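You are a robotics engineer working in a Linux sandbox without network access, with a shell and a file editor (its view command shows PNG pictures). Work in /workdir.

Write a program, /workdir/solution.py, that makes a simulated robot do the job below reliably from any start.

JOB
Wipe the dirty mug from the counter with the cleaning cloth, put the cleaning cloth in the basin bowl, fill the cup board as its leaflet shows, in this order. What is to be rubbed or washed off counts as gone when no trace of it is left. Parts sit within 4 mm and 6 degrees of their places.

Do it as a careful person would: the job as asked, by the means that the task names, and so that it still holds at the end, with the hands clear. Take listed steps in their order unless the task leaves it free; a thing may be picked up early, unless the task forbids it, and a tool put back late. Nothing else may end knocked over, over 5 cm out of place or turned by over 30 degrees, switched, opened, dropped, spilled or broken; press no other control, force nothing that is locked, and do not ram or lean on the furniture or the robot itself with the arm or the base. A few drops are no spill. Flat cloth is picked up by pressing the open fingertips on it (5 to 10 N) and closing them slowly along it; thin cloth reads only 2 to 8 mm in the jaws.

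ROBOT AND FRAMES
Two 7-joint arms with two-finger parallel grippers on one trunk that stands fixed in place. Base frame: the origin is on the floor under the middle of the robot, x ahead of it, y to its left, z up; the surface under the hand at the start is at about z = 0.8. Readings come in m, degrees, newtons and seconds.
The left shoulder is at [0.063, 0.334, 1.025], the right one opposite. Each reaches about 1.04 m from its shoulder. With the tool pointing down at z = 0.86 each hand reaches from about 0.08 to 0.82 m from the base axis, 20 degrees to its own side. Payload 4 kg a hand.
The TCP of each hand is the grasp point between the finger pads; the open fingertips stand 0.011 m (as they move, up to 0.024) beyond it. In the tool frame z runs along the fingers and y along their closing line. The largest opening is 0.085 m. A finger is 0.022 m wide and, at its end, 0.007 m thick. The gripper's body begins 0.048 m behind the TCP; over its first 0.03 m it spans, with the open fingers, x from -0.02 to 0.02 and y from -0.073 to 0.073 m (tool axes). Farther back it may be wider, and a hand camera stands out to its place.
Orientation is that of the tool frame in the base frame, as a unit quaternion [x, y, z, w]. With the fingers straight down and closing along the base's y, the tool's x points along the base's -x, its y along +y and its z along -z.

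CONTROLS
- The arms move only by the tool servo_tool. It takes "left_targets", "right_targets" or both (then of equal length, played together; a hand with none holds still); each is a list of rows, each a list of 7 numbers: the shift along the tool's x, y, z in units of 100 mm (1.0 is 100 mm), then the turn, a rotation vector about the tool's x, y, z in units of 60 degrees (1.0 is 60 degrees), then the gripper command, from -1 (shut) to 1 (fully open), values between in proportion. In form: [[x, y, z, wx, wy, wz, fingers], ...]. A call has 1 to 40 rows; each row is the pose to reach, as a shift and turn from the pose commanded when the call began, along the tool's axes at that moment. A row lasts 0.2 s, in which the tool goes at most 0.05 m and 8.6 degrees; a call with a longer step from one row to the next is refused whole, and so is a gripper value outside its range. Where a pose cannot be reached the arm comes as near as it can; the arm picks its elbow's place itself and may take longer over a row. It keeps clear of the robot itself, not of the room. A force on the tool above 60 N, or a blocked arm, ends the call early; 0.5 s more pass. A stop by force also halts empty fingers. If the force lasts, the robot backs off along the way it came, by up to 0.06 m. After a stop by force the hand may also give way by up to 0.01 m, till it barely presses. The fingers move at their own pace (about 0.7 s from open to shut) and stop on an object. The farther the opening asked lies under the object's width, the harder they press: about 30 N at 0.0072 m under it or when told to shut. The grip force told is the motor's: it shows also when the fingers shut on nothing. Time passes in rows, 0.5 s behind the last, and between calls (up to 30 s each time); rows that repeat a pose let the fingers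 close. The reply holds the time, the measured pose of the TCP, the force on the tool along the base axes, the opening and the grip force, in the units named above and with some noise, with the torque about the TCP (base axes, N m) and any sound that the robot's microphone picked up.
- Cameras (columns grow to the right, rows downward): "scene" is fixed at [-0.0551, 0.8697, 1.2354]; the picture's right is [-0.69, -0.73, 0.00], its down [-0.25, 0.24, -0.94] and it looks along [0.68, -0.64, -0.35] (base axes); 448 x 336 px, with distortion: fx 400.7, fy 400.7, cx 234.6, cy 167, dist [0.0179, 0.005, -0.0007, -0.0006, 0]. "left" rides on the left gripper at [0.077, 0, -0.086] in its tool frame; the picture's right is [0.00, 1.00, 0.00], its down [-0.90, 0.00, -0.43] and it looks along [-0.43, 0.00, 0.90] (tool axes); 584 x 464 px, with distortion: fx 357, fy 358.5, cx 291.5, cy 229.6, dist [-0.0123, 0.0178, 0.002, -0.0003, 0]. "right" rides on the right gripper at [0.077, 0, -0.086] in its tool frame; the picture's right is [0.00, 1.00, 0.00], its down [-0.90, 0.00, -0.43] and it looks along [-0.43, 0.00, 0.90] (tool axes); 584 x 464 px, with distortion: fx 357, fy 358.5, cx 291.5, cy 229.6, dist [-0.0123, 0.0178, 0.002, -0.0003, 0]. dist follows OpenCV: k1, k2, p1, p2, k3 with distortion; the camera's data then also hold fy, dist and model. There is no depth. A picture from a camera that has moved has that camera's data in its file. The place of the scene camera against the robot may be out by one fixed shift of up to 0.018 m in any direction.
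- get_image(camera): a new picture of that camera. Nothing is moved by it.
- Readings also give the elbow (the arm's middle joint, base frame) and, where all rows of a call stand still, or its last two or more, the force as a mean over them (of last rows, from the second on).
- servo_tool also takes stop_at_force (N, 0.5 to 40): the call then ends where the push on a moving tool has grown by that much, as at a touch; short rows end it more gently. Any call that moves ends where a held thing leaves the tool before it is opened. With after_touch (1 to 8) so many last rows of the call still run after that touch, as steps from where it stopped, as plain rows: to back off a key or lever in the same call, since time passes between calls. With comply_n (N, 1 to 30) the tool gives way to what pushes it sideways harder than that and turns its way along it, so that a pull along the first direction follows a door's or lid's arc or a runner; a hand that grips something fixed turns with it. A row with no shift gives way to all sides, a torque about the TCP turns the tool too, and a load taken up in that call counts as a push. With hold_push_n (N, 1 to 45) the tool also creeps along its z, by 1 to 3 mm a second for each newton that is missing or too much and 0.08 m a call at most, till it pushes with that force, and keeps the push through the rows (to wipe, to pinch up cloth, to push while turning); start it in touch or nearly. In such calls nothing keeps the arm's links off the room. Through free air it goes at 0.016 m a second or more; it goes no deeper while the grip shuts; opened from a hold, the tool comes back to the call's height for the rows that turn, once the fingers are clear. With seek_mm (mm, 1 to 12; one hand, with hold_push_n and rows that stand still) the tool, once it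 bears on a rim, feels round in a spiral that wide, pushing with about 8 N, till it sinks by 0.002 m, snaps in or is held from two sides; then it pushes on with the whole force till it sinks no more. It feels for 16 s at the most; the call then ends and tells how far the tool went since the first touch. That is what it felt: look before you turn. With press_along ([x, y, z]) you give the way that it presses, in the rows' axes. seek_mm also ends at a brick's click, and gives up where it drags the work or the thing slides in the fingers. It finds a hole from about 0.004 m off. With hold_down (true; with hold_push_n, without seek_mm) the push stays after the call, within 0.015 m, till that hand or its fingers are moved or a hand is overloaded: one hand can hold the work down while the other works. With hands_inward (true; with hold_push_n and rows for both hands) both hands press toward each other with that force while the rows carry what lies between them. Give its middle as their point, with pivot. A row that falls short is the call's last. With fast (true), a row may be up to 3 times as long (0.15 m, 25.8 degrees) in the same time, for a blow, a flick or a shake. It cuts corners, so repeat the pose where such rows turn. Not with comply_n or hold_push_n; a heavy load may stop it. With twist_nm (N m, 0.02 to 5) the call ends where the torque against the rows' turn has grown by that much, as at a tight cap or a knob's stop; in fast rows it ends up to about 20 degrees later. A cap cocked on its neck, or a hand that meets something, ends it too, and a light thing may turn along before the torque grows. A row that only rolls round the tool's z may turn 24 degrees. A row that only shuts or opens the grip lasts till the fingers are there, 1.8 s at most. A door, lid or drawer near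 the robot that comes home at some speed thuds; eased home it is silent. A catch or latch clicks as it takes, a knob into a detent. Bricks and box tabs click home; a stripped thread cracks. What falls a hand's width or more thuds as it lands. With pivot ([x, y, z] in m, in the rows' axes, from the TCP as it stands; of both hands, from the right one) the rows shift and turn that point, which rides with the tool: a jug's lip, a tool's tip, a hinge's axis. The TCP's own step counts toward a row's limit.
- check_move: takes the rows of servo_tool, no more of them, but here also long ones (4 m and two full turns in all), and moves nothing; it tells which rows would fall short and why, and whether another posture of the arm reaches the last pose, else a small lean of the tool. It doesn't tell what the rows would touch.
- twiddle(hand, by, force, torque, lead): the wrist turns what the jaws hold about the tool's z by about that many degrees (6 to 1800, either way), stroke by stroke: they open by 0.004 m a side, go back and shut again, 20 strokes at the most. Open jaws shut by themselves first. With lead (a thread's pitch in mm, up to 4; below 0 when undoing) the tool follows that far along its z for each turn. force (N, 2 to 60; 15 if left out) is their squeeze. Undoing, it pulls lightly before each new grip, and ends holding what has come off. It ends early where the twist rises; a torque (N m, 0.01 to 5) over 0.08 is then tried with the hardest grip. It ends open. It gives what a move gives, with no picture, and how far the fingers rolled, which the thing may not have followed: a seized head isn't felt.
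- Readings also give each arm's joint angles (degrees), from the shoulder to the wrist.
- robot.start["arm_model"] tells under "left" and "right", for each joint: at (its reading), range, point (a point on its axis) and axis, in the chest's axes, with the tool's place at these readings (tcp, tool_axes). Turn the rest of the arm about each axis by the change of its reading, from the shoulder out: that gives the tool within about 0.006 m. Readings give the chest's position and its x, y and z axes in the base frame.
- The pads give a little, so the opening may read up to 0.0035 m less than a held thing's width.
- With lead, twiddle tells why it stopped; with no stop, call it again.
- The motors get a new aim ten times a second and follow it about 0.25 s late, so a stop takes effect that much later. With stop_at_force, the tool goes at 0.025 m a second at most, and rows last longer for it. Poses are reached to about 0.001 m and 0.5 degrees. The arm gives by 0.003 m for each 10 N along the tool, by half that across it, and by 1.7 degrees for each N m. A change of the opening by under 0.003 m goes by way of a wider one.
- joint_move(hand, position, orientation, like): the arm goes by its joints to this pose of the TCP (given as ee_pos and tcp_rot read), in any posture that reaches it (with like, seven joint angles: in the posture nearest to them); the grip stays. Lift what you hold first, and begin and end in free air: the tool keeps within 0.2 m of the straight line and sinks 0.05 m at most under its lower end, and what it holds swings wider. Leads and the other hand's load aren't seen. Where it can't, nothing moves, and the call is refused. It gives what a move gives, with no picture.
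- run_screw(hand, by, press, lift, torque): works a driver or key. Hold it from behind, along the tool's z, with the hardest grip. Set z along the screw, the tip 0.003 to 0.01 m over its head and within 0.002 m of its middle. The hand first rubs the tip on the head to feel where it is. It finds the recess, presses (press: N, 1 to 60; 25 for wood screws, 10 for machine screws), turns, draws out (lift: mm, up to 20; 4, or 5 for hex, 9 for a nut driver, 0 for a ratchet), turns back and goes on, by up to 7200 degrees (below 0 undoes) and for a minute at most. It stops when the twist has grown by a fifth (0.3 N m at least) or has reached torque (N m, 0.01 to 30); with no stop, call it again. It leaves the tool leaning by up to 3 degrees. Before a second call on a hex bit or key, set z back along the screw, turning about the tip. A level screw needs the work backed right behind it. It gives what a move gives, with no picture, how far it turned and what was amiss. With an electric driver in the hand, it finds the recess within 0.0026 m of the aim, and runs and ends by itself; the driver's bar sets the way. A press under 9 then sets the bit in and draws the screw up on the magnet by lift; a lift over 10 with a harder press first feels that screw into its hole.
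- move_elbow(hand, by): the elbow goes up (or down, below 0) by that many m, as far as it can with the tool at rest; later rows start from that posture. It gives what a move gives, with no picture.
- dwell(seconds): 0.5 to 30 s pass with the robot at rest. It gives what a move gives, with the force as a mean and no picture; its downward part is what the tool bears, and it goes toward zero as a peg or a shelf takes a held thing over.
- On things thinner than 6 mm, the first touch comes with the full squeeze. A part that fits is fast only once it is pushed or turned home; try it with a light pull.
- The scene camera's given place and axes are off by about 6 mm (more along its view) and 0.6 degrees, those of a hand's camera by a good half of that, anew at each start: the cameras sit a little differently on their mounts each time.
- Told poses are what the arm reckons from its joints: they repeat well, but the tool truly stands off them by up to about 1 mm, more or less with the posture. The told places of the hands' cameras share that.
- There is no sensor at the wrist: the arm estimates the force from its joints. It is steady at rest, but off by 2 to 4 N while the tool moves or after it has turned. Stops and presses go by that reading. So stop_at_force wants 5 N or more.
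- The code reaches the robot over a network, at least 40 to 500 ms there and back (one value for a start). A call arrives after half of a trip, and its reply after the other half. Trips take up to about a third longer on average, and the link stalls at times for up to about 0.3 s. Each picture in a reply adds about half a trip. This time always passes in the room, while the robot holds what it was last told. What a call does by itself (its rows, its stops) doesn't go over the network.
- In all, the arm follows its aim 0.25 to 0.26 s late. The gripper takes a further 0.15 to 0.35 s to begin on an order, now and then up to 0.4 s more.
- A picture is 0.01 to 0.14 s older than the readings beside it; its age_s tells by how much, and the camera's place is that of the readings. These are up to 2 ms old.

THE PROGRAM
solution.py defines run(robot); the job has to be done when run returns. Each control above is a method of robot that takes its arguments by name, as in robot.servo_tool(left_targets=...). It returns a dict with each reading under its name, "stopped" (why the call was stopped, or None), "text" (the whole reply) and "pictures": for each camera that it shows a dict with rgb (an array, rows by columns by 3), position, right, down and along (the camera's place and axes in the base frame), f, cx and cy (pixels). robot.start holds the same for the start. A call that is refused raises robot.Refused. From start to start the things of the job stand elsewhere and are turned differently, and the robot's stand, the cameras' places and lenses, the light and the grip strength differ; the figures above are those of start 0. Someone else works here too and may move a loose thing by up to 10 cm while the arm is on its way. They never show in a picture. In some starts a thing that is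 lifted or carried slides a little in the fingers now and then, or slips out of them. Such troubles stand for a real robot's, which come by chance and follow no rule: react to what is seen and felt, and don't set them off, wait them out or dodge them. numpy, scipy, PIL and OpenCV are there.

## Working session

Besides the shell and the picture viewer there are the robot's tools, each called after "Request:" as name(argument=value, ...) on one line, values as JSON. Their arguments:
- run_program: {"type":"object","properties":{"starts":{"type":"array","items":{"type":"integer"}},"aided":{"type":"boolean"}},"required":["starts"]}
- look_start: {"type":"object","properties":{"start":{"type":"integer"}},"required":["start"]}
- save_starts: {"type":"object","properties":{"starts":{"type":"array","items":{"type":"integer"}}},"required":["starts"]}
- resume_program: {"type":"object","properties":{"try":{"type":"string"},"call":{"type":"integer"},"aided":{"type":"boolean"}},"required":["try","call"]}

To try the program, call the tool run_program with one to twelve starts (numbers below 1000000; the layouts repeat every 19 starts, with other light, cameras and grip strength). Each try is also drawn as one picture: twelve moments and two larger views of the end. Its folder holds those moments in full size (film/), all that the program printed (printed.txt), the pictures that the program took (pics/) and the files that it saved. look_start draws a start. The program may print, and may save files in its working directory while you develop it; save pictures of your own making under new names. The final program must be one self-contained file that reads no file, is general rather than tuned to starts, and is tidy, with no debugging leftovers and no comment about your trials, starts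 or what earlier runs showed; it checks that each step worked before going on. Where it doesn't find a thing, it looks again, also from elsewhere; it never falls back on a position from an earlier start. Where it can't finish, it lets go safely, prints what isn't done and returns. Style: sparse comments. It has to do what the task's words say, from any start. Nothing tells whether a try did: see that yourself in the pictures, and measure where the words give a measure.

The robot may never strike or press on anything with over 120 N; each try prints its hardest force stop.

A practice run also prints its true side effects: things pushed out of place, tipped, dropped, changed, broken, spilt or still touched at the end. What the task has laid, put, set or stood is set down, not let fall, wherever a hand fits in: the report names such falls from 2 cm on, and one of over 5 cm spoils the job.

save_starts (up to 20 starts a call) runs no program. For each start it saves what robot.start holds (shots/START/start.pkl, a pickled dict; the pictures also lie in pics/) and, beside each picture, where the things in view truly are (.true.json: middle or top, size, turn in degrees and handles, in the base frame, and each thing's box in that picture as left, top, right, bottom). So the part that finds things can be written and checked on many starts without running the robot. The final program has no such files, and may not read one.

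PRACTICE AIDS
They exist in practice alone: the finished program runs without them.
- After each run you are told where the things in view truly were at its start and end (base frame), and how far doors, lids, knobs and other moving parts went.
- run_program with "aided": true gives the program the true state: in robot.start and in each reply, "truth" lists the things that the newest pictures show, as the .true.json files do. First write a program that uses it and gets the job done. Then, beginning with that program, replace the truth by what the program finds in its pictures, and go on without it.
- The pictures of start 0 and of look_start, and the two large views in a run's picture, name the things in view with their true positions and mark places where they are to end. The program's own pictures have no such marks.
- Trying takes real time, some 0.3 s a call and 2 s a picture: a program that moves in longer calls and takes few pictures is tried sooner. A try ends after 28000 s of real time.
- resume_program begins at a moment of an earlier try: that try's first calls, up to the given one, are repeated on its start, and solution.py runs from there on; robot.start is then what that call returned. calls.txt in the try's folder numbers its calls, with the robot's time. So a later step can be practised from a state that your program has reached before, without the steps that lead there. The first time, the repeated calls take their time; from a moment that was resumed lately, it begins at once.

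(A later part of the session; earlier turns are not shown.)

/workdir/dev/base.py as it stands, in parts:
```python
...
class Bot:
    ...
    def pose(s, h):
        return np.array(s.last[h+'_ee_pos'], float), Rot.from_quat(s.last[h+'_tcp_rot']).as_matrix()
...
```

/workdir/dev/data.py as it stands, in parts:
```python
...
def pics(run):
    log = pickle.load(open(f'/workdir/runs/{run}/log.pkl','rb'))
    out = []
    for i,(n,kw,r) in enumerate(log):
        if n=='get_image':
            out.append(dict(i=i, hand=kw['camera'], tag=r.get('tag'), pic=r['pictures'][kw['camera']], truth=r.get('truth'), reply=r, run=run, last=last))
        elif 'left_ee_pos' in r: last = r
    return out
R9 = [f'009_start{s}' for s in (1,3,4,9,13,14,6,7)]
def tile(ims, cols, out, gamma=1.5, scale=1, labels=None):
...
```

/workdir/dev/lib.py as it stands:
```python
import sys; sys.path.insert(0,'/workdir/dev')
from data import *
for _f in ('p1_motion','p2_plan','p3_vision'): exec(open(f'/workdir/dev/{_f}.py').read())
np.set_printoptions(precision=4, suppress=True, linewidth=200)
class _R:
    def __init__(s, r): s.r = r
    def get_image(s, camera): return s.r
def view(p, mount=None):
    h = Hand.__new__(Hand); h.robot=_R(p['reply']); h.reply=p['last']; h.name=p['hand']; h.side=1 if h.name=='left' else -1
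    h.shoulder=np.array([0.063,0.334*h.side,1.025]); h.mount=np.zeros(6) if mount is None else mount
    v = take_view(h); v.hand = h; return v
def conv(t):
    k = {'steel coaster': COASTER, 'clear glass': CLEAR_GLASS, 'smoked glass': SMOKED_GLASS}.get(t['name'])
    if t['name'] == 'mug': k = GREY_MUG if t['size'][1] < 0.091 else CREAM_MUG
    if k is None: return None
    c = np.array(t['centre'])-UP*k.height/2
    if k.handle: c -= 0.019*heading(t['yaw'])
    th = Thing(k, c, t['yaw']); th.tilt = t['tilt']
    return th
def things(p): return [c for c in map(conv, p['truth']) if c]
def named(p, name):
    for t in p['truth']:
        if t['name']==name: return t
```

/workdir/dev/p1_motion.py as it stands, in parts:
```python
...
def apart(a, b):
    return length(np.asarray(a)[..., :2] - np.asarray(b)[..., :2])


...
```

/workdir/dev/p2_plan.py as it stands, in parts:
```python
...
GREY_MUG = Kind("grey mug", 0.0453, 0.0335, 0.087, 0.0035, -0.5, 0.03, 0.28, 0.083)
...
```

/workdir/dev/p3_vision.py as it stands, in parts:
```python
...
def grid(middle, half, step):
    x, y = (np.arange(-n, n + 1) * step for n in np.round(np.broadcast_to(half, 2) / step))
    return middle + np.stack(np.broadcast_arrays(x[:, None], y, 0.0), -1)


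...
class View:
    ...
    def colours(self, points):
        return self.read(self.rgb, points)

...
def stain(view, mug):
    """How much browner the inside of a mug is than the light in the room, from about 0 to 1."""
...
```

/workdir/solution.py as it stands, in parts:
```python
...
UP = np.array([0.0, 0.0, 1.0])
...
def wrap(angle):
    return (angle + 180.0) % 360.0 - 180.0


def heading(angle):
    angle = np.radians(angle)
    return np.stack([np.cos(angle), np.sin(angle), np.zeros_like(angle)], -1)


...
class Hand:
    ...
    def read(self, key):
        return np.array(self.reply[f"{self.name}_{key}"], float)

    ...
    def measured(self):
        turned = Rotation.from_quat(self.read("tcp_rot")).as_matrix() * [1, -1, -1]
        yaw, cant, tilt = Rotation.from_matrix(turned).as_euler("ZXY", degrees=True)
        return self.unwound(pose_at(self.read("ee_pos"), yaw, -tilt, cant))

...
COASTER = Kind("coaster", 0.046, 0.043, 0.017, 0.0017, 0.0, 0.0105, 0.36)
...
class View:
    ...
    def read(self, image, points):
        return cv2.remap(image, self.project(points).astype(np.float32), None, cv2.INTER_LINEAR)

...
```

View /tmp/a.png

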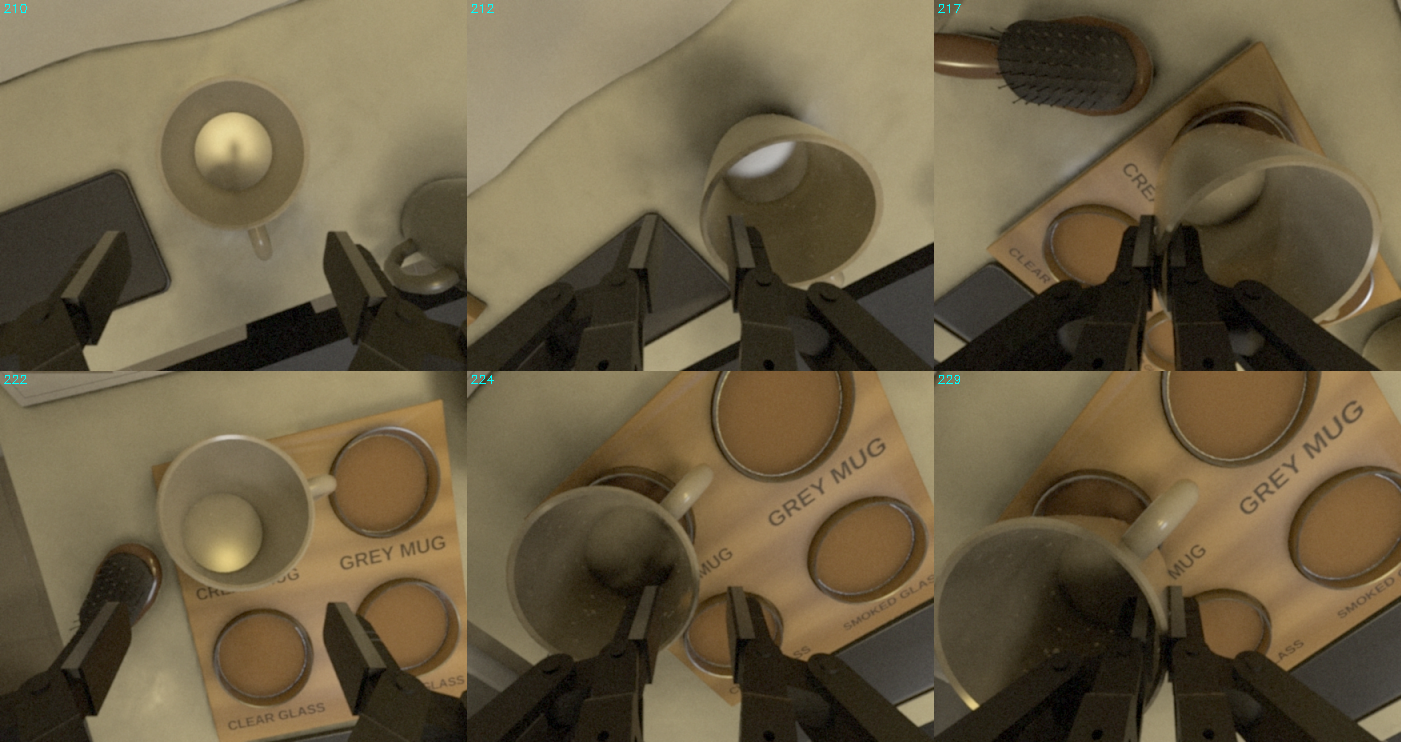

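```bash
cd /workdir && sed -n 48,72p dev/aided.py; grep -n "Kind(" runs/009_start1/solution.py; python3 - <<'E'
exec(open('/workdir/dev/lib.py').read())
for run in R9[:5]+['012_start0','012_start5','012_start9','012_start14']:
    prev=None
    for p in pics(run):
        h=p['hand']; r=p['last']
        if r[h+'_finger_gap']>0.009: prev=p; continue
        tcp=np.array(r[h+'_ee_pos']); R=Rotation.from_quat(r[h+'_tcp_rot']).as_matrix()
        T=[t for t in things(p) if t.kind is not COASTER and t.at[2]>0.835]
        if not T: continue
        t=T[0]
        T0=[u for u in things(prev) if u.kind is t.kind]
        if not t.kind.handle or not T0 or T0[0].tilt: continue
        v=view(p); pose=v.hand.measured(); mid=t.at+UP*t.kind.height/2; d=mid-tcp
        side=np.sign(d@heading(pose[3]+90))
        print(run,p['i'],p['tag'][-8:],t.kind.name,'tilt',t.tilt,'handtilt %.0f cant %.1f'%(pose[4],pose[5]*side),'mid: along %.1f side %.1f up %.1f'%tuple(1000*np.array([d@heading(pose[3]),side*d@heading(pose[3]+90),d[2]])),'gap',r[h+'_finger_gap'],r[h+'_grip_force'], 'handle rel %.0f'%wrap(t.yaw-pose[3]))
E
```

```text
    def carry(hand, thing, foot, yaw):
        look(hand, thing, 'before')
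        if not thing.kind.handle: yaw = thing.yaw
        plan = plan_carry(room, hand, thing, foot, yaw)
        print('PLAN', hand.name, thing.kind.name, plan)
        if plan is None: return False
        route = plan_route(room, hand, thing, plan.take, plan.put)
        if route is None: print('NO ROUTE'); return False
        travel(hand, shifted(plan.take, UP*(thing.kind.bite+0.015)), PINCH_OPENING)
        if thing.kind is COASTER and not hasattr(carry, 'felt'):
            carry.felt = 1
            hand.move(shifted(plan.take, -UP*0.01), step=0.001, stop_at_force=5); print('FELT', hand.aim-plan.take)
        hand.move(plan.take, step=0.006, stop_at_force=8)
        hand.grip(0.0)
        shot(hand, 'pinched', thing)
        if not hand.move(route[0], step=0.015) or not hand.move(*route[1:], step=0.035): print('CARRY STOPPED')
        shot(hand, 'held', thing)
        hand.move(shifted(plan.put, UP*0.008), step=0.01)
        hand.move(shifted(plan.put, -UP*0.006), step=0.001, stop_at_force=5); print('DOWN', hand.aim-plan.put)
        hand.grip(0.024)
        hand.move(shifted(plan.put, UP*0.045), step=0.02)
        thing.at, thing.yaw = foot, yaw
        look(hand, thing, 'after')
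        print('RESULT', thing.kind.name, ((thing.at-foot)*1000).round(1), wrap(thing.yaw-yaw))
        return True
191:COASTER = Kind("coaster", 0.046, 0.046, 0.017, 0.0015, 0.0, 0.008)
192:CREAM_MUG = Kind("cream mug", 0.046, 0.040, 0.088, 0.0035, 2.0, 0.028, 0.084)
193:GREY_MUG = Kind("grey mug", 0.045, 0.036, 0.087, 0.0035, 3.0, 0.028, 0.083)
194:CLEAR_GLASS = Kind("clear glass", 0.037, 0.027, 0.085, 0.002, 5.0, 0.028)
195:SMOKED_GLASS = Kind("smoked glass", 0.039, 0.032, 0.087, 0.002, 4.5, 0.028)
009_start1 91 held cream mug tilt 4 handtilt 20 cant 2.1 mid: along 6.0 side 39.2 up -44.0 gap 0.0064 19.9 handle rel -118
009_start1 106 held grey mug tilt 3 handtilt 20 cant 3.3 mid: along 5.7 side 39.7 up -49.2 gap 0.0064 20.2 handle rel -123
009_start3 85 held cream mug tilt 5 handtilt 0 cant 2.2 mid: along -0.0 side 38.9 up -42.5 gap 0.0061 29.0 handle rel -172
009_start3 100 held grey mug tilt 3 handtilt -0 cant 3.0 mid: along -0.1 side 40.7 up -42.1 gap 0.0061 29.2 handle rel 41
009_start4 91 held cream mug tilt 5 handtilt 14 cant 2.3 mid: along 4.3 side 41.1 up -42.9 gap 0.006 28.7 handle rel -42
009_start4 106 held grey mug tilt 2 handtilt 21 cant 2.8 mid: along 3.7 side 40.2 up -52.9 gap 0.0055 27.8 handle rel -22
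009_start9 94 held cream mug tilt 3 handtilt 14 cant 1.7 mid: along 2.3 side 41.4 up -44.4 gap 0.006 44.2 handle rel -43
009_start9 110 held grey mug tilt 4 handtilt 0 cant 3.0 mid: along -0.8 side 39.0 up -43.0 gap 0.0056 43.6 handle rel 84
009_start9 126 held grey mug tilt 3 handtilt 8 cant 2.7 mid: along 2.2 side 40.1 up -45.9 gap 0.006 44.3 handle rel -141
009_start13 94 held cream mug tilt 4 handtilt 27 cant 1.8 mid: along 6.5 side 39.2 up -45.7 gap 0.0068 32.3 handle rel -124
009_start13 109 held grey mug tilt 3 handtilt 20 cant 2.7 mid: along 6.1 side 38.5 up -48.8 gap 0.0065 32.7 handle rel -123
012_start0 217 rd/carry cream mug tilt 9 handtilt 0 cant -2.3 mid: along -0.4 side 36.3 up -47.2 gap 0.0057 28.8 handle rel -135
012_start0 245 rd/carry grey mug tilt 8 handtilt -0 cant -0.8 mid: along 0.4 side 36.5 up -49.3 gap 0.0045 27.8 handle rel -180
012_start0 283 rd/carry grey mug tilt 7 handtilt -0 cant -0.5 mid: along -1.6 side 37.3 up -40.0 gap 0.0057 29.4 handle rel -43
012_start0 395 rd/carry grey mug tilt 6 handtilt 0 cant 0.0 mid: along -0.1 side 37.3 up -44.0 gap 0.0057 28.7 handle rel -135
012_start5 182 rd/carry cream mug tilt 9 handtilt 0 cant -2.0 mid: along 2.3 side 37.0 up -45.0 gap 0.006 21.2 handle rel -144
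012_start5 198 rd/carry grey mug tilt 7 handtilt -0 cant -0.8 mid: along 1.0 side 37.4 up -49.1 gap 0.006 20.1 handle rel -166
012_start9 296 rd/carry cream mug tilt 7 handtilt 14 cant -1.8 mid: along 1.8 side 38.2 up -43.9 gap 0.006 43.9 handle rel -47
012_start9 309 rd/carry cream mug tilt 8 handtilt 14 cant -2.1 mid: along 4.5 side 36.5 up -46.0 gap 0.0064 44.4 handle rel -119
012_start9 324 rd/carry grey mug tilt 7 handtilt 27 cant -0.9 mid: along 7.7 side 36.5 up -50.7 gap 0.0068 45.0 handle rel -150
012_start9 350 rd/carry grey mug tilt 6 handtilt 13 cant -1.0 mid: along 2.1 side 38.5 up -41.7 gap 0.0064 44.6 handle rel -42
012_start9 363 rd/carry grey mug tilt 6 handtilt 14 cant -1.3 mid: along 1.1 side 37.4 up -43.2 gap 0.006 44.0 handle rel -44
012_start9 376 rd/carry grey mug tilt 6 handtilt 14 cant -1.6 mid: along 1.5 side 37.2 up -42.1 gap 0.006 44.4 handle rel -44
012_start9 479 rd/carry grey mug tilt 6 handtilt 14 cant -0.8 mid: along 1.9 side 38.9 up -40.8 gap 0.0064 44.1 handle rel -43
012_start9 492 rd/carry grey mug tilt 6 handtilt 14 cant -0.7 mid: along 1.0 side 38.7 up -41.6 gap 0.0064 43.6 handle rel -44
012_start9 505 rd/carry grey mug tilt 6 handtilt 14 cant -1.3 mid: along 1.6 side 37.6 up -43.1 gap 0.006 44.2 handle rel -44
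012_start9 518 rd/carry grey mug tilt 6 handtilt 14 cant -1.5 mid: along 1.0 side 38.0 up -44.3 gap 0.006 44.7 handle rel -43
012_start9 531 rd/carry grey mug tilt 6 handtilt 14 cant -1.4 mid: along 1.1 side 38.1 up -42.7 gap 0.006 43.7 handle rel -44
012_start14 194 rd/carry cream mug tilt 8 handtilt 8 cant -2.0 mid: along 3.2 side 36.8 up -44.4 gap 0.0051 38.9 handle rel -128
012_start14 236 rd/carry grey mug tilt 7 handtilt 0 cant -0.9 mid: along 0.1 side 37.7 up -42.3 gap 0.0059 39.8 handle rel 171
012_start14 249 rd/carry grey mug tilt 6 handtilt 8 cant -1.2 mid: along 3.2 side 37.5 up -44.1 gap 0.0059 40.4 handle rel -140
012_start14 287 rd/carry grey mug tilt 7 handtilt -0 cant -0.7 mid: along -0.2 side 37.8 up -43.3 gap 0.0047 38.8 handle rel -2
012_start14 450 rd/carry grey mug tilt 6 handtilt 8 cant -0.6 mid: along 3.8 side 37.8 up -44.0 gap 0.0059 40.1 handle rel -142
```

```bash
cd /workdir; grep -B7 -m2 "^Trouble" runs/012_start16/printed.txt | cut -c1-260; echo; grep -B6 -m3 "^Trouble" runs/012_start6/printed.txt | cut -c1-260; for s in 0 5 6 9 11 14 16; do grep "DBG cal" runs/012_start$s/printed.txt | cut -c1-130; done
```

```text
#51 t152.9 r [0.4493, -0.5797, 1.1197] F [-3.0, -3.9, -1.6] gap 0.0853 0.0 q [-37, 10, -2, 84, -4, 72, 16] travel  
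#52 t158.8 l [0.3702, -0.3105, 0.9468] F [-0.8, 2.1, 0.6] gap 0.0853 0.1 q [39, 59, -49, 47, 22, 68, 48] travel  
#53 pic left wipe_once/hold_handle/locate
DBG locate grey mug [ 0.353  -0.3481  0.8   ] 0.421463 0.17
DBG   neighbour smoked glass 0.11413070305931218 0.094790354
DBG   neighbour clear glass 0.04935878459983342 0.093959644
#54 t164.7 l [0.3862, -0.2831, 0.9427] F [-2.9, 3.7, -1.7] gap 0.0403 0.0 q [61, 71, -18, 2, 17, 107, -31] travel  ['left hand out of reach, approached as far as the arm can: row 13 (row 13: joint 4 at its end (1 is at the shoulder); short by 0.003 m and 7.0 d
Trouble: the left hand stopped short (out of reach)
--
#81 t258.1 r [0.3531, -0.3478, 0.8619] F [1.6, 0.0, -0.7] gap 0.0063 24.8 q [13, 16, 20, 130, -9, 35, -62] wipe_once  
#82 t264.3 r [0.3527, -0.348, 0.8622] F [-0.4, 1.4, -2.8] gap 0.0063 25.1 q [19, 16, 28, 130, -13, 36, -68] wipe_once  
#83 t266.8 r [0.3525, -0.3476, 1.0897] F [0.4, 1.2, -2.3] gap 0.0063 24.4 q [25, -4, 27, 102, 2, 82, -86] carry_cloth  
#84 t269.6 r [0.4501, -0.5802, 1.1203] F [0.9, 1.9, -0.4] gap 0.0063 24.7 q [-26, 10, 12, 84, -7, 72, 18] carry_cloth  
#85 t271.2 l [0.3915, -0.2837, 0.8623] F [0.4, 1.5, -0.1] gap 0.0403 0.1 q [39, 58, -24, 58, -9, 55, -105] wipe_once  
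#86 t272.9 l [0.4071, -0.258, 0.9142] F [0.4, 0.2, -0.3] gap 0.0403 0.1 q [37, 54, -25, 58, -10, 61, -105] wipe_once  
#87 t275.7 l [0.3969, -0.2692, 0.9404] F [0.5, 0.4, -0.3] gap 0.0853 0.0 q [52, 73, -21, 2, 2, 109, -80] travel  ['left hand out of reach, approached as far as the arm can: row 7 (row 7: joint 4 at its end (1 is at the shoulder); short by 0.005 m and 9.0 degre
Trouble: the left hand stopped short (out of reach)

DBG   neighbour smoked glass 0.10151106292012183 0.1405091
DBG   neighbour clear glass 0.0016859526371787949 0.35868534
DBG carry grey mug right 10.844752227846683 [ 0.4238 -0.3138  0.881  -2.5     0.      0.5   ] [ 0.4382 -0.3102  0.881  45.      0.      0.5   ] 0.04800000000000004
#39 t95.8 r [0.4235, -0.3136, 0.9256] F [2.2, 0.3, 4.5] gap 0.0304 0.1 q [-29, 21, -40, 111, 16, 54, -22] travel  
#40 pic right wipe_once/hold_handle/carry
DBG   prepinch 0.006855946996941861 0.13593554
Trouble: the grey mug has been moved
--
#99 pic left wipe_once/hold_handle/locate
DBG locate grey mug [ 0.4623 -0.3318  0.8   ] 0.4594132 0.17
DBG   neighbour cream mug 0.1126844629794094 0.13897793
DBG   neighbour smoked glass 0.0038730272926746977 0.30777013
DBG   neighbour clear glass 0.0038243898876923602 0.2727203
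#100 t228.7 l [0.4577, -0.3014, 0.9427] F [-1.8, -2.4, -4.1] gap 0.04 0.1 q [60, 71, -34, 5, 43, 96, -50] travel  ['left hand out of reach, approached as far as the arm can: row 5 (row 5: joint 4 at its end (1 is at the shoulder); short by 0.005 m and 6.0 degr
Trouble: the left hand stopped short (out of reach)
--
#157 pic left wipe_once/hold_handle/locate
DBG locate grey mug [ 0.463  -0.3326  0.8   ] 0.4881245 0.17
DBG   neighbour cream mug 0.10470440773659578 0.13350168
DBG   neighbour smoked glass 0.009659564224171283 0.25660905
DBG   neighbour clear glass 0.0022930275190073987 0.2864187
#158 t349.3 l [0.4549, -0.2989, 0.9425] F [-4.3, -4.1, -3.5] gap 0.0403 0.1 q [61, 72, -34, 2, 43, 98, -50] travel  ['left hand out of reach, approached as far as the arm can: row 5 (row 5: joint 4 at its end (1 is at the shoulder); short by 0.004 m and 4.0 de
Trouble: the left hand stopped short (out of reach)
DBG cal Board(at=array([0.6137, 0.4055, 0.82  ]), yaw=-89.80327052831954) [ 0.0022  0.0007 -0.0058 -0.0024  0.0008  0.0046] [(Boar
DBG cal Board(at=array([0.6262, 0.3094, 0.82  ]), yaw=-77.7525408864132) [ 0.0012  0.0035  0.0062 -0.006   0.0008  0.0031] [(Board
DBG cal Board(at=array([0.6902, 0.2603, 0.82  ]), yaw=-74.25622837024882) [-0.0007  0.0005  0.0004  0.0029 -0.003   0.0134] [(Boar
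DBG cal Board(at=array([0.7112, 0.2761, 0.82  ]), yaw=-89.01249789259028) [-0.0016  0.0035 -0.0084  0.0032 -0.0057  0.0417] [(Boar
DBG cal Board(at=array([0.7112, 0.2751, 0.82  ]), yaw=-90.30435986825604) [ 0.0006  0.0031 -0.0084  0.0037 -0.0011  0.0189] [(Boar
DBG cal Board(at=array([0.6391, 0.4235, 0.82  ]), yaw=-77.76454748556867) [-0.0019  0.003   0.0027 -0.0057 -0.0025  0.0187] [(Boar
DBG cal Board(at=array([0.6798, 0.3815, 0.82  ]), yaw=-85.7452948017914) [ 0.     -0.0021 -0.0012 -0.0049  0.0056  0.0193] [(Board
DBG cal Board(at=array([0.7011, 0.3695, 0.82  ]), yaw=-82.22209455205694) [-0.0017  0.0017 -0.0009 -0.0022 -0.0039  0.0142] [(Boar
```

```bash
cd /workdir && grep -E "hold_handle|wipe_once|fetch_cloth|carry_cloth|stow_cloth|DBG cloth" runs/012_start5/printed.txt | cut -c1-200
```

```text
#38 pic right wipe_once/hold_handle/locate
#40 pic right wipe_once/hold_handle/carry
#51 pic left wipe_once/hold_handle/locate
#53 t135.4 l [0.3233, -0.0203, 0.8617] F [1.1, 2.5, 0.3] gap 0.0405 0.1 q [30, 28, -5, 120, -53, 33, -63] hold_handle  
#54 t136.6 l [0.3232, -0.0202, 0.8617] F [0.8, 2.1, 1.1] gap 0.0129 20.9 q [29, 28, -5, 120, -53, 33, -63] hold_handle  
#56 pic right wipe_once/fetch_cloth/see_cloth
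DBG cloth [ 0.7351 -0.4338  0.815 ] 0.7410157
#58 pic right wipe_once/fetch_cloth
DBG cloth close [ 0.7447 -0.4369  0.815 ] 0.66481954
#59 t144.6 r [0.7339, -0.4349, 0.8309] F [0.8, -0.2, 1.6] gap 0.0852 0.0 q [-32, 58, -46, 74, 50, 46, -22] fetch_cloth  
#60 t149.8 r [0.7351, -0.4378, 0.8368] F [0.8, -1.3, 8.2] gap 0.0156 19.7 q [-32, 58, -46, 74, 50, 46, -22] fetch_cloth  
#61 t150.6 r [0.7351, -0.4378, 0.8368] F [0.7, -1.3, 8.0] gap 0.0156 19.3 q [-32, 58, -46, 74, 50, 46, -22] fetch_cloth  
#62 t152.3 r [0.7339, -0.4348, 1.0884] F [0.1, 0.4, -0.8] gap 0.0147 17.9 q [-28, 47, -54, 45, 40, 81, -8] carry_cloth  
#63 t156.1 r [0.3044, -0.0928, 1.0895] F [0.8, -0.1, 0.6] gap 0.0141 16.7 q [-5, 9, -57, 93, 8, 82, -108] carry_cloth  
#64 t157.8 r [0.304, -0.0926, 0.9209] F [1.2, 0.2, 1.3] gap 0.0141 16.6 q [5, 21, -50, 115, 20, 53, -121] carry_cloth  
#65 t161.0 r [0.3032, -0.0929, 0.8631] F [-2.3, -1.1, 5.9] gap 0.0141 15.4 q [11, 27, -44, 121, 28, 43, -128] wipe_once  
#66 t171.2 r [0.3033, -0.0932, 0.862] F [-1.2, -0.6, -0.5] gap 0.0108 20.7 q [57, 20, 17, 122, -10, 38, -130] wipe_once  
#67 t181.4 r [0.3044, -0.0933, 0.8619] F [-1.0, -2.5, -0.6] gap 0.0105 21.1 q [13, 26, -40, 121, 26, 42, -86] wipe_once  
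#68 t191.4 r [0.3033, -0.0928, 0.8616] F [-1.2, -1.4, -0.1] gap 0.0099 21.0 q [36, 21, -10, 122, 5, 38, -105] wipe_once  
#69 t193.6 r [0.3046, -0.0923, 1.0899] F [0.3, -1.0, -0.7] gap 0.0099 21.0 q [34, 5, -10, 94, 1, 82, -100] carry_cloth  
#70 t197.3 r [0.4495, -0.5795, 1.1191] F [-0.9, -0.5, -1.7] gap 0.0099 20.7 q [-11, 10, 30, 85, -10, 73, 22] carry_cloth  
#71 t198.8 l [0.3235, -0.02, 0.8613] F [1.3, -0.1, -1.4] gap 0.0405 0.0 q [30, 28, -5, 120, -53, 33, -64] wipe_once  
#72 t200.2 l [0.3315, 0.0091, 0.914] F [1.7, 1.5, 0.8] gap 0.0405 0.1 q [28, 21, 0, 118, -45, 43, -70] wipe_once  
#74 pic left wipe_once/locate
#76 t215.0 l [0.3233, -0.0204, 0.8613] F [1.7, -0.6, 0.5] gap 0.0399 0.2 q [29, 28, -5, 120, -52, 33, -64] hold_handle  
#77 t216.2 l [0.3233, -0.0203, 0.8614] F [1.4, -0.9, 1.2] gap 0.0129 20.3 q [29, 28, -5, 120, -52, 33, -64] hold_handle  
#78 t220.5 r [0.3042, -0.0926, 1.089] F [-1.0, 1.3, -2.1] gap 0.0099 20.5 q [32, 5, -13, 94, 1, 82, -101] carry_cloth  
#79 t222.2 r [0.3032, -0.0935, 0.9208] F [-0.7, -0.3, 0.5] gap 0.0099 21.1 q [36, 14, -10, 116, 3, 50, -103] carry_cloth  
#80 t225.4 r [0.3034, -0.0931, 0.8628] F [-0.9, -0.7, 3.9] gap 0.0099 20.3 q [37, 21, -9, 122, 5, 38, -105] wipe_once  
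#81 t235.1 r [0.3033, -0.0929, 0.8619] F [-1.2, 0.6, -1.5] gap 0.0096 20.8 q [60, 21, 20, 122, -11, 39, -128] wipe_once  
#82 t244.8 r [0.3046, -0.0932, 0.8617] F [-1.3, -2.1, 1.8] gap 0.0087 20.9 q [15, 26, -38, 121, 24, 41, -84] wipe_once  
#83 t254.5 r [0.3029, -0.093, 0.862] F [0.4, -0.6, -0.8] gap 0.0081 20.5 q [36, 21, -10, 122, 5, 38, -105] wipe_once  
#84 t256.8 r [0.3037, -0.093, 1.0898] F [1.1, 0.0, -2.0] gap 0.0081 21.1 q [34, 4, -10, 94, 1, 82, -101] carry_cloth  
#85 t260.4 r [0.4492, -0.5788, 1.1197] F [-0.1, 0.7, 0.1] gap 0.0081 20.9 q [-11, 10, 30, 85, -10, 72, 22] carry_cloth  
#86 t261.8 l [0.3234, -0.0202, 0.862] F [0.4, 0.6, 0.4] gap 0.0405 0.1 q [29, 28, -5, 120, -52, 33, -64] wipe_once  
#87 t263.1 l [0.3318, 0.0081, 0.9135] F [-0.8, -0.4, 0.3] gap 0.0405 0.2 q [28, 21, -1, 118, -45, 43, -70] wipe_once  
#89 pic left wipe_once/locate
#91 t278.3 r [0.8344, -0.1364, 1.1176] F [1.2, 2.3, -1.2] gap 0.0081 21.5 q [27, 41, 20, 50, -1, 46, -17] carry_cloth  
#92 t281.4 r [0.8341, -0.1372, 0.8765] F [2.0, 1.2, 1.7] gap 0.0081 21.1 q [21, 61, 13, 43, -6, 53, -14] carry_cloth  
#93 t283.0 r [0.8337, -0.1374, 0.8755] F [1.6, 2.5, -0.5] gap 0.0603 0.0 q [21, 61, 13, 44, -6, 52, -14] stow_cloth  
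#94 t285.5 r [0.8349, -0.1368, 1.1176] F [0.7, 1.0, -0.3] gap 0.0603 0.2 q [27, 41, 18, 51, 1, 46, -18] stow_cloth  
#96 pic right stow_cloth/see_cloth
DBG cloth [ 0.8404 -0.1215  0.843 ] 0.44336972
#98 pic right stow_cloth/see_cloth
DBG cloth [ 0.8398 -0.122   0.843 ] 0.45145768
```

```bash
cd /workdir && python3 - <<'E'
exec(open('/workdir/dev/lib.py').read())
ims=[];labs=[]
for run in ['012_start5','012_start11','012_start14','012_start0']:
    P=pics(run)
    sel=[p for p in P if p['tag']=='find_dirty_mug/locate'][-1:]+[p for p in P if p['tag']=='wipe_once/locate'][:2]
    g=[p for p in P if p['tag']=='place_on_board/locate' and any(t.kind is GREY_MUG and apart(t.at,p['pic']['position'])<0.05 for t in things(p))]
    sel+=g[-1:]
    for p in sel:
        v=view(p); t=[t for t in things(p) if t.kind is GREY_MUG][0]
        im=v.colours(grid(t.top,0.055,0.00033))
        ims.append(np.clip(im*2.5,0,255)); labs.append(f"{run[4:]} {p['i']} {p['tag'][:9]} {stain(v,t):.2f}")
tile(ims,4,'/tmp/a.png',labels=labs)
E
```

```text
(no output)
```

View /tmp/a.png

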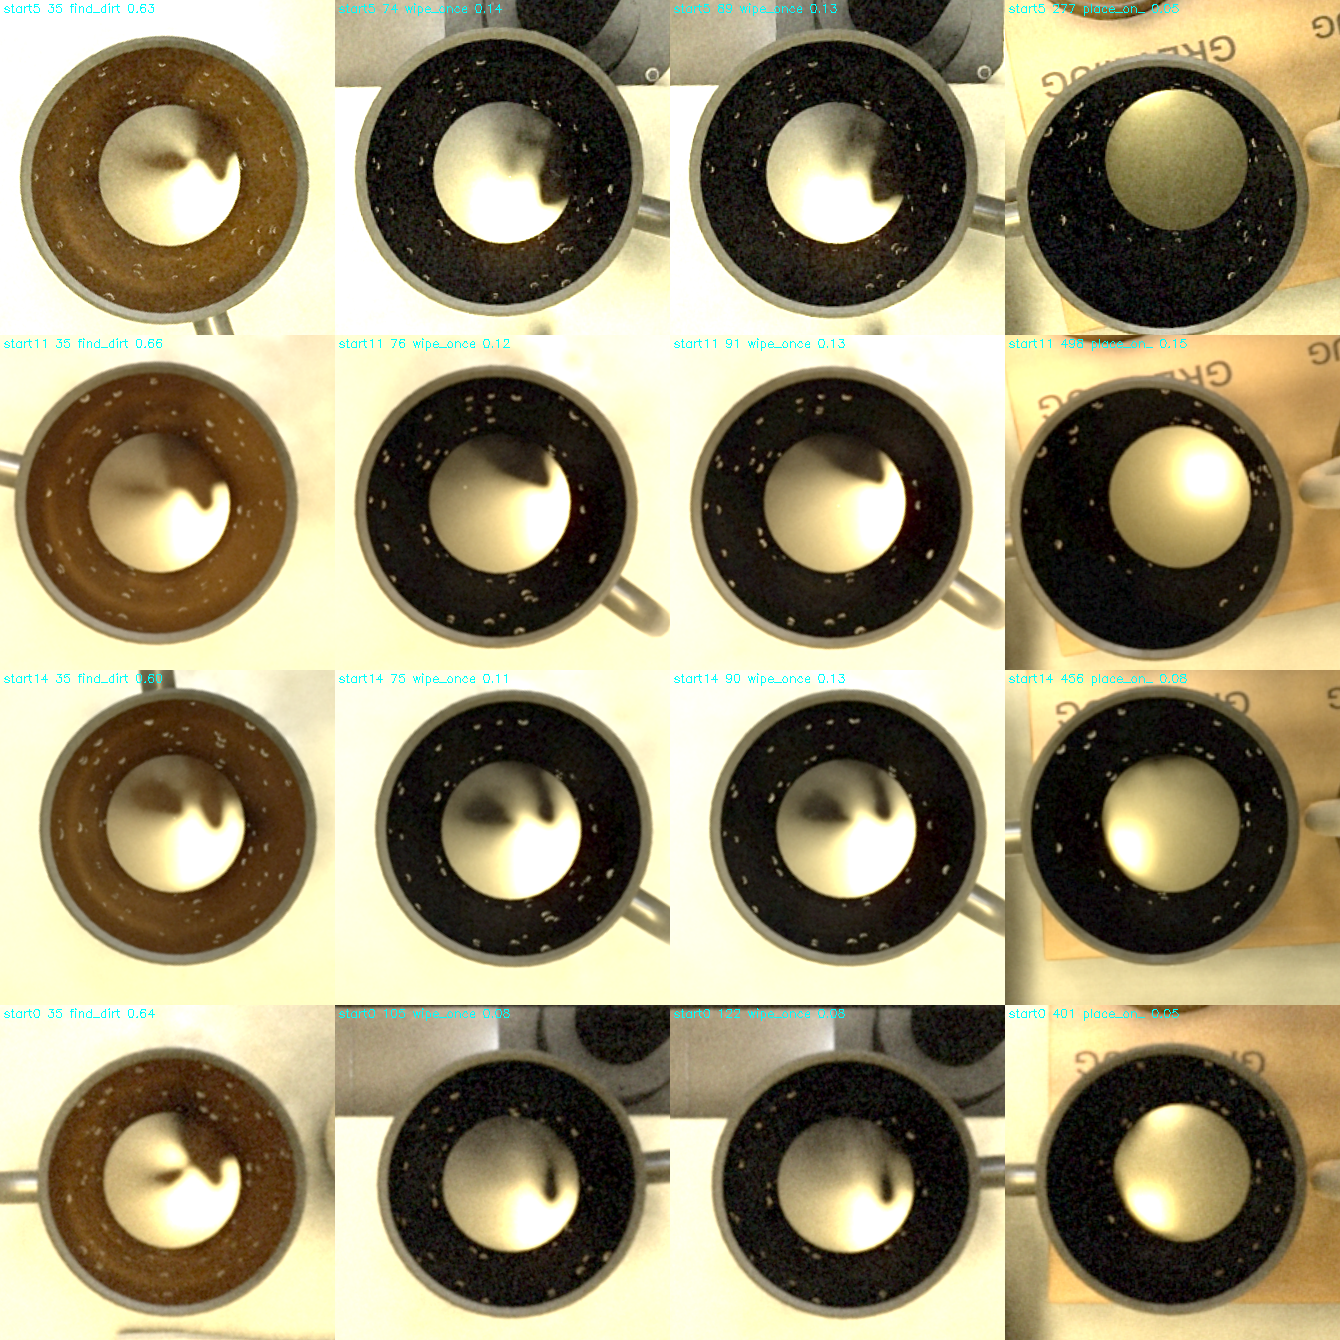

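```bash
cd /workdir && for s in 0 5 6 9 11 14 16; do echo "== $s"; grep "prepinch" runs/012_start$s/printed.txt | awk '{printf "%.1f/%.2f ", $3*1000,$4}' | cut -c1-200; echo; grep "DBG cloth" runs/012_start$s/printed.txt | awk '{printf "%.2f ", $NF}';  grep -E "r \[.*(carry_cloth|wipe_once)" runs/012_start$s/printed.txt | sed 's/.*gap \([0-9.]*\).*/\1/' | uniq | tr '\n' ' '; echo; done; python3 - <<'E'
exec(open('/workdir/dev/lib.py').read())
ims=[];labs=[]
for run in ['012_start5','012_start11','012_start14','012_start0','012_start9']:
    P=pics(run)
    p=[p for p in P if p['tag']=='stow_cloth/see_cloth'][0]
    ims.append(p['pic']['rgb']); labs.append(run)
P={p['i']:p for p in pics('012_start6')}
print([t.at for t in things(P[40]) if t.kind is GREY_MUG])
ims.append(P[40]['pic']['rgb']); labs.append('6 prepinch')
tile(ims,3,'/tmp/a.png',labels=labs,scale=0.75)
E
```

```text
== 0
4.9/0.37 2.4/0.35 3.3/0.32 0.8/0.39 11.0/0.15 0.3/0.44 0.7/0.39 0.6/0.44 1.2/0.37 4.1/0.28 1.1/0.31 3.4/0.29 3.8/0.30 0.8/0.32 1.5/0.36 1.1/0.41 2.2/0.36 1.5/0.25 4.4/0.26 3.6/0.25 6.1/0.28 0.8/0.32 

0.71 0.64 0.57 0.0141 0.0135 0.0132 0.0111 0.0108 0.0084 0.006 0.0057 0.0051 0.0048 0.0045 
== 5
2.9/0.32 1.7/0.43 1.2/0.37 1.5/0.37 0.9/0.41 3.4/0.31 3.9/0.31 4.7/0.27 3.0/0.28 0.9/0.36 2.1/0.40 3.3/0.37 2.0/0.30 2.5/0.28 1.9/0.33 2.1/0.30 2.0/0.30 

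0.74 0.66 0.44 0.45 0.0147 0.0141 0.0108 0.0105 0.0099 0.0096 0.0087 0.0081 
== 6
6.9/0.14 2.1/0.42 1.6/0.45 2.1/0.43 1.8/0.47 2.0/0.42 2.2/0.43 1.7/0.40 1.7/0.37 1.6/0.45 


== 9
2.3/0.46 7.2/0.41 3.1/0.42 1.0/0.41 1.2/0.41 0.9/0.39 1.2/0.48 0.6/0.43 0.9/0.42 2.2/0.31 0.9/0.42 3.0/0.37 0.8/0.35 0.8/0.38 1.6/0.39 1.3/0.41 2.2/0.29 2.2/0.30 3.1/0.26 2.0/0.39 2.5/0.36 0.4/0.37 0.

0.73 0.64 0.54 0.0124 0.012 0.0104 0.01 0.0096 0.0088 0.0084 0.008 0.0072 0.0064 0.006 0.0052 0.0044 0.004 0.0036 
== 11
4.4/0.29 1.2/0.45 0.6/0.38 2.0/0.42 2.6/0.41 1.6/0.34 4.8/0.24 1.4/0.42 1.1/0.35 6.4/0.24 3.0/0.28 1.6/0.47 1.5/0.32 2.5/0.31 2.3/0.31 3.6/0.28 2.0/0.27 3.0/0.28 3.4/0.28 3.1/0.28 2.4/0.30 3.5/0.31 3.

0.70 0.68 0.52 0.0144 0.0137 0.0116 0.0081 0.0064 0.006 0.0056 0.0044 0.004 0.0032 0.0029 
== 14
5.2/0.41 1.8/0.45 2.1/0.43 6.2/0.36 1.2/0.41 1.2/0.45 1.3/0.35 8.2/0.27 5.3/0.32 3.9/0.34 0.2/0.33 5.6/0.33 4.1/0.27 2.6/0.37 1.7/0.41 3.5/0.36 3.2/0.40 3.6/0.40 1.6/0.35 4.6/0.28 3.6/0.27 4.2/0.27 1.

0.70 0.65 0.53 0.0129 0.0121 0.0105 0.009 0.0066 0.0062 0.0043 0.0039 
== 16
0.6/0.40 

0.70 0.69 0.0137 0.0132 0.0128 0.0111 0.0105 0.0063 0.0061 0.0057 0.0053 0.0048 0.0044 0.004 
[array([ 0.4113, -0.2858,  0.8005])]
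```

View /tmp/a.png

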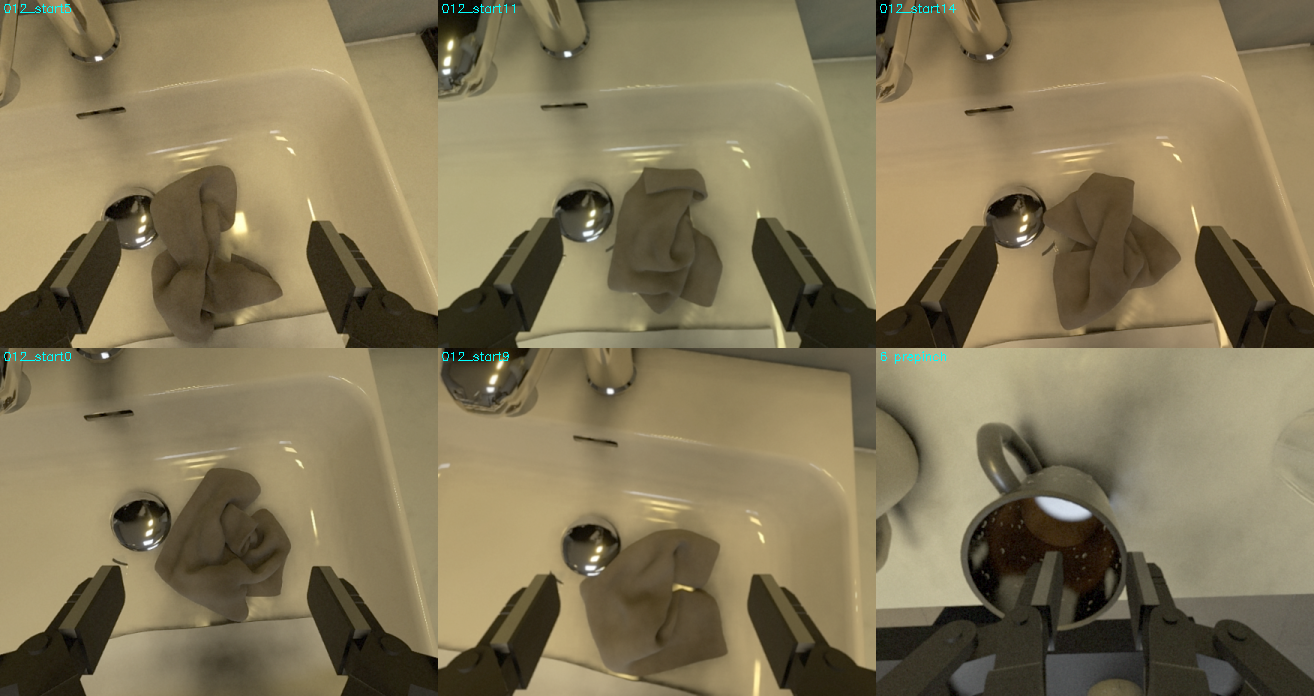

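```bash
cd /workdir && python3 - <<'E'
exec(open('/workdir/dev/lib.py').read())
from collections import defaultdict
D=defaultdict(list)
for run in R9+['012_start0','012_start5','012_start9','012_start14','012_start11']:
    prev=None
    for p in pics(run):
        h=p['hand']; r=p['last']
        if r[h+'_finger_gap']>0.009: prev=p; continue
        tcp=np.array(r[h+'_ee_pos'])
        T=[t for t in things(p) if t.at[2]>0.835]
        if not T: continue
        t=T[0]
        T0=[u for u in things(prev) if u.kind is t.kind]
        if not T0 or T0[0].tilt: continue
        hd=Hand.__new__(Hand); hd.reply=r; hd.name=h; hd.shoulder=np.array([0.063,0.334,1.025])
        pose=hd.measured(); mid=t.at+UP*t.kind.height/2; d=mid-tcp
        side=np.sign(d@heading(pose[3]+90))
        D[t.kind.name].append([t.tilt,pose[4],pose[5]*side,*(1000*np.array([d@heading(pose[3]),side*d@heading(pose[3]+90),d[2]])),r[h+'_finger_gap']*1000,r[h+'_grip_force'],run[:3]=='012'])
for k,v in D.items():
    v=np.array(v)
    for new in (0,1):
      for lo,hi in ((-1,4),(4,17),(17,30)):
        w=v[(v[:,-1]==new)&(v[:,1]>lo)&(v[:,1]<=hi)]
        if len(w): print(k,new,len(w),'tilt %.1f handtilt %.0f cant %.1f along %.1f side %.1f up %.1f gap %.1f'%tuple(np.median(w,0)[:7]),'sd',w.std(0)[[0,3,4,5]].round(1))
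E
grep -l "0.075" runs/008_start*/solution.py | head -1; for s in 111 130 149 16 35 54 73 92; do echo $s $(grep -o "gap [0-9.]*" runs/008_start$s/printed.txt | awk '{print $2}' | uniq | tr '\n' ' ' | cut -c1-230); done
```

```text
coaster 0 21 tilt 0.0 handtilt 0 cant -0.0 along -0.0 side 43.8 up -24.3 gap 3.6 sd [0.5 1.  0.7 1.5]
coaster 0 7 tilt 0.0 handtilt 8 cant -0.1 along 3.6 side 43.4 up -25.5 gap 4.0 sd [1.  1.6 0.5 1.7]
coaster 0 4 tilt 5.5 handtilt 20 cant -0.2 along 0.9 side 43.6 up -31.8 gap 2.3 sd [1.2 2.3 0.4 2.1]
coaster 1 19 tilt 0.0 handtilt 0 cant 0.0 along 0.1 side 44.0 up -21.1 gap 3.9 sd [0.5 0.7 0.4 2. ]
coaster 1 3 tilt 1.0 handtilt 8 cant 0.1 along 2.6 side 43.8 up -21.2 gap 4.4 sd [1.7 0.5 0.2 0.3]
cream mug 0 3 tilt 5.0 handtilt 0 cant 2.1 along 0.1 side 39.3 up -42.5 gap 5.9 sd [0.5 0.6 1.  2.7]
cream mug 0 3 tilt 4.0 handtilt 14 cant 1.9 along 3.7 side 41.1 up -44.4 gap 6.0 sd [0.8 0.8 1.5 1.3]
cream mug 0 2 tilt 4.0 handtilt 24 cant 2.0 along 6.2 side 39.2 up -44.9 gap 6.6 sd [0.  0.3 0.  0.8]
cream mug 1 3 tilt 9.0 handtilt 0 cant -2.2 along -0.4 side 36.3 up -45.5 gap 5.7 sd [0.  1.6 0.3 0.9]
cream mug 1 3 tilt 8.0 handtilt 14 cant -2.0 along 3.2 side 36.8 up -44.4 gap 6.0 sd [0.5 1.1 0.8 0.9]
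grey mug 0 4 tilt 4.0 handtilt -0 cant 2.8 along 0.1 side 40.6 up -42.6 gap 5.8 sd [0.4 0.5 0.7 1.8]
grey mug 0 3 tilt 3.0 handtilt 14 cant 2.7 along 2.4 side 40.1 up -44.3 gap 6.1 sd [0.  1.4 1.9 0.8]
grey mug 0 3 tilt 3.0 handtilt 20 cant 2.8 along 5.7 side 39.7 up -49.2 gap 6.4 sd [0.5 1.1 0.7 1.8]
grey mug 1 7 tilt 7.0 handtilt -0 cant -0.8 along 0.1 side 37.3 up -43.9 gap 5.7 sd [0.6 0.9 0.5 3.2]
grey mug 1 11 tilt 6.0 handtilt 14 cant -1.2 along 1.6 side 37.8 up -43.1 gap 6.0 sd [0.  0.9 0.5 1.4]
grey mug 1 1 tilt 7.0 handtilt 27 cant -0.9 along 7.7 side 36.5 up -50.7 gap 6.8 sd [0. 0. 0. 0.]
smoked glass 0 8 tilt 0.0 handtilt 0 cant 4.5 along -0.5 side 36.9 up -40.2 gap 5.0 sd [0.3 0.7 0.4 1.7]
smoked glass 0 3 tilt 1.0 handtilt 20 cant 4.5 along 4.1 side 37.3 up -44.3 gap 6.1 sd [0.  0.8 0.8 1.3]
smoked glass 1 9 tilt 1.0 handtilt 0 cant 3.9 along 0.7 side 36.4 up -38.4 gap 5.1 sd [0.4 0.8 0.3 3.4]
smoked glass 1 3 tilt 1.0 handtilt 27 cant 4.0 along 5.2 side 37.2 up -42.1 gap 6.0 sd [1.4 1.5 0.7 0.8]
clear glass 0 8 tilt 1.0 handtilt -0 cant 5.1 along -0.5 side 34.5 up -40.0 gap 5.2 sd [0.5 0.7 0.8 2.2]
clear glass 0 1 tilt 1.0 handtilt 14 cant 5.2 along 2.4 side 35.1 up -39.9 gap 5.6 sd [0. 0. 0. 0.]
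clear glass 0 1 tilt 1.0 handtilt 20 cant 5.0 along 1.9 side 34.0 up -41.7 gap 6.5 sd [0. 0. 0. 0.]
clear glass 1 26 tilt 1.0 handtilt -0 cant 4.5 along -0.1 side 34.2 up -36.6 gap 5.2 sd [0.5 0.6 0.5 1.8]
clear glass 1 2 tilt 0.5 handtilt 11 cant 4.5 along 3.1 side 34.6 up -40.3 gap 5.8 sd [0.5 0.1 1.1 2.7]
clear glass 1 2 tilt 0.5 handtilt 20 cant 4.4 along 4.2 side 33.5 up -39.4 gap 6.5 sd [0.5 0.2 0.6 1.6]
runs/008_start111/solution.py
111 0.0852 0.0124 0.014 0.0136 0.0132 0.0128 0.0124 0.012 0.0116 0.0852 0.0124 0.0116 0.0112 0.0096 0.0092 0.0088 0.008 0.0076 0.0852
130 0.0853 0.0124 0.0137 0.0132 0.0124 0.0115 0.0111 0.0848 0.0124 0.0111 0.0107 0.0105 0.0848
149 0.0853 0.0124 0.014 0.0135 0.0848 0.0124 0.0135 0.0132 0.0848
16 0.0853 0.0124 0.0189 0.0132 0.0853 0.0124 0.0132 0.0848
35 0.0852 0.0124 0.0136 0.0128 0.012 0.0116 0.0112 0.0848 0.0124 0.0112 0.0104 0.0084 0.0848
54 0.0851 0.0125 0.0149 0.0125 0.0851 0.0125 0.0119 0.0848
73 0.0853 0.0125 0.0099 0.0083 0.0081 0.0068 0.006 0.0052 0.0848 0.0125 0.0052 0.0047 0.0044 0.0039 0.0031 0.0029 0.0853
92 0.0851 0.0124 0.0129 0.0124 0.012 0.0352 0.0347 0.0352 0.0347 0.0352 0.0071 0.0849 0.0124 0.0071 0.0471 0.0476 0.0044 0.0849
```

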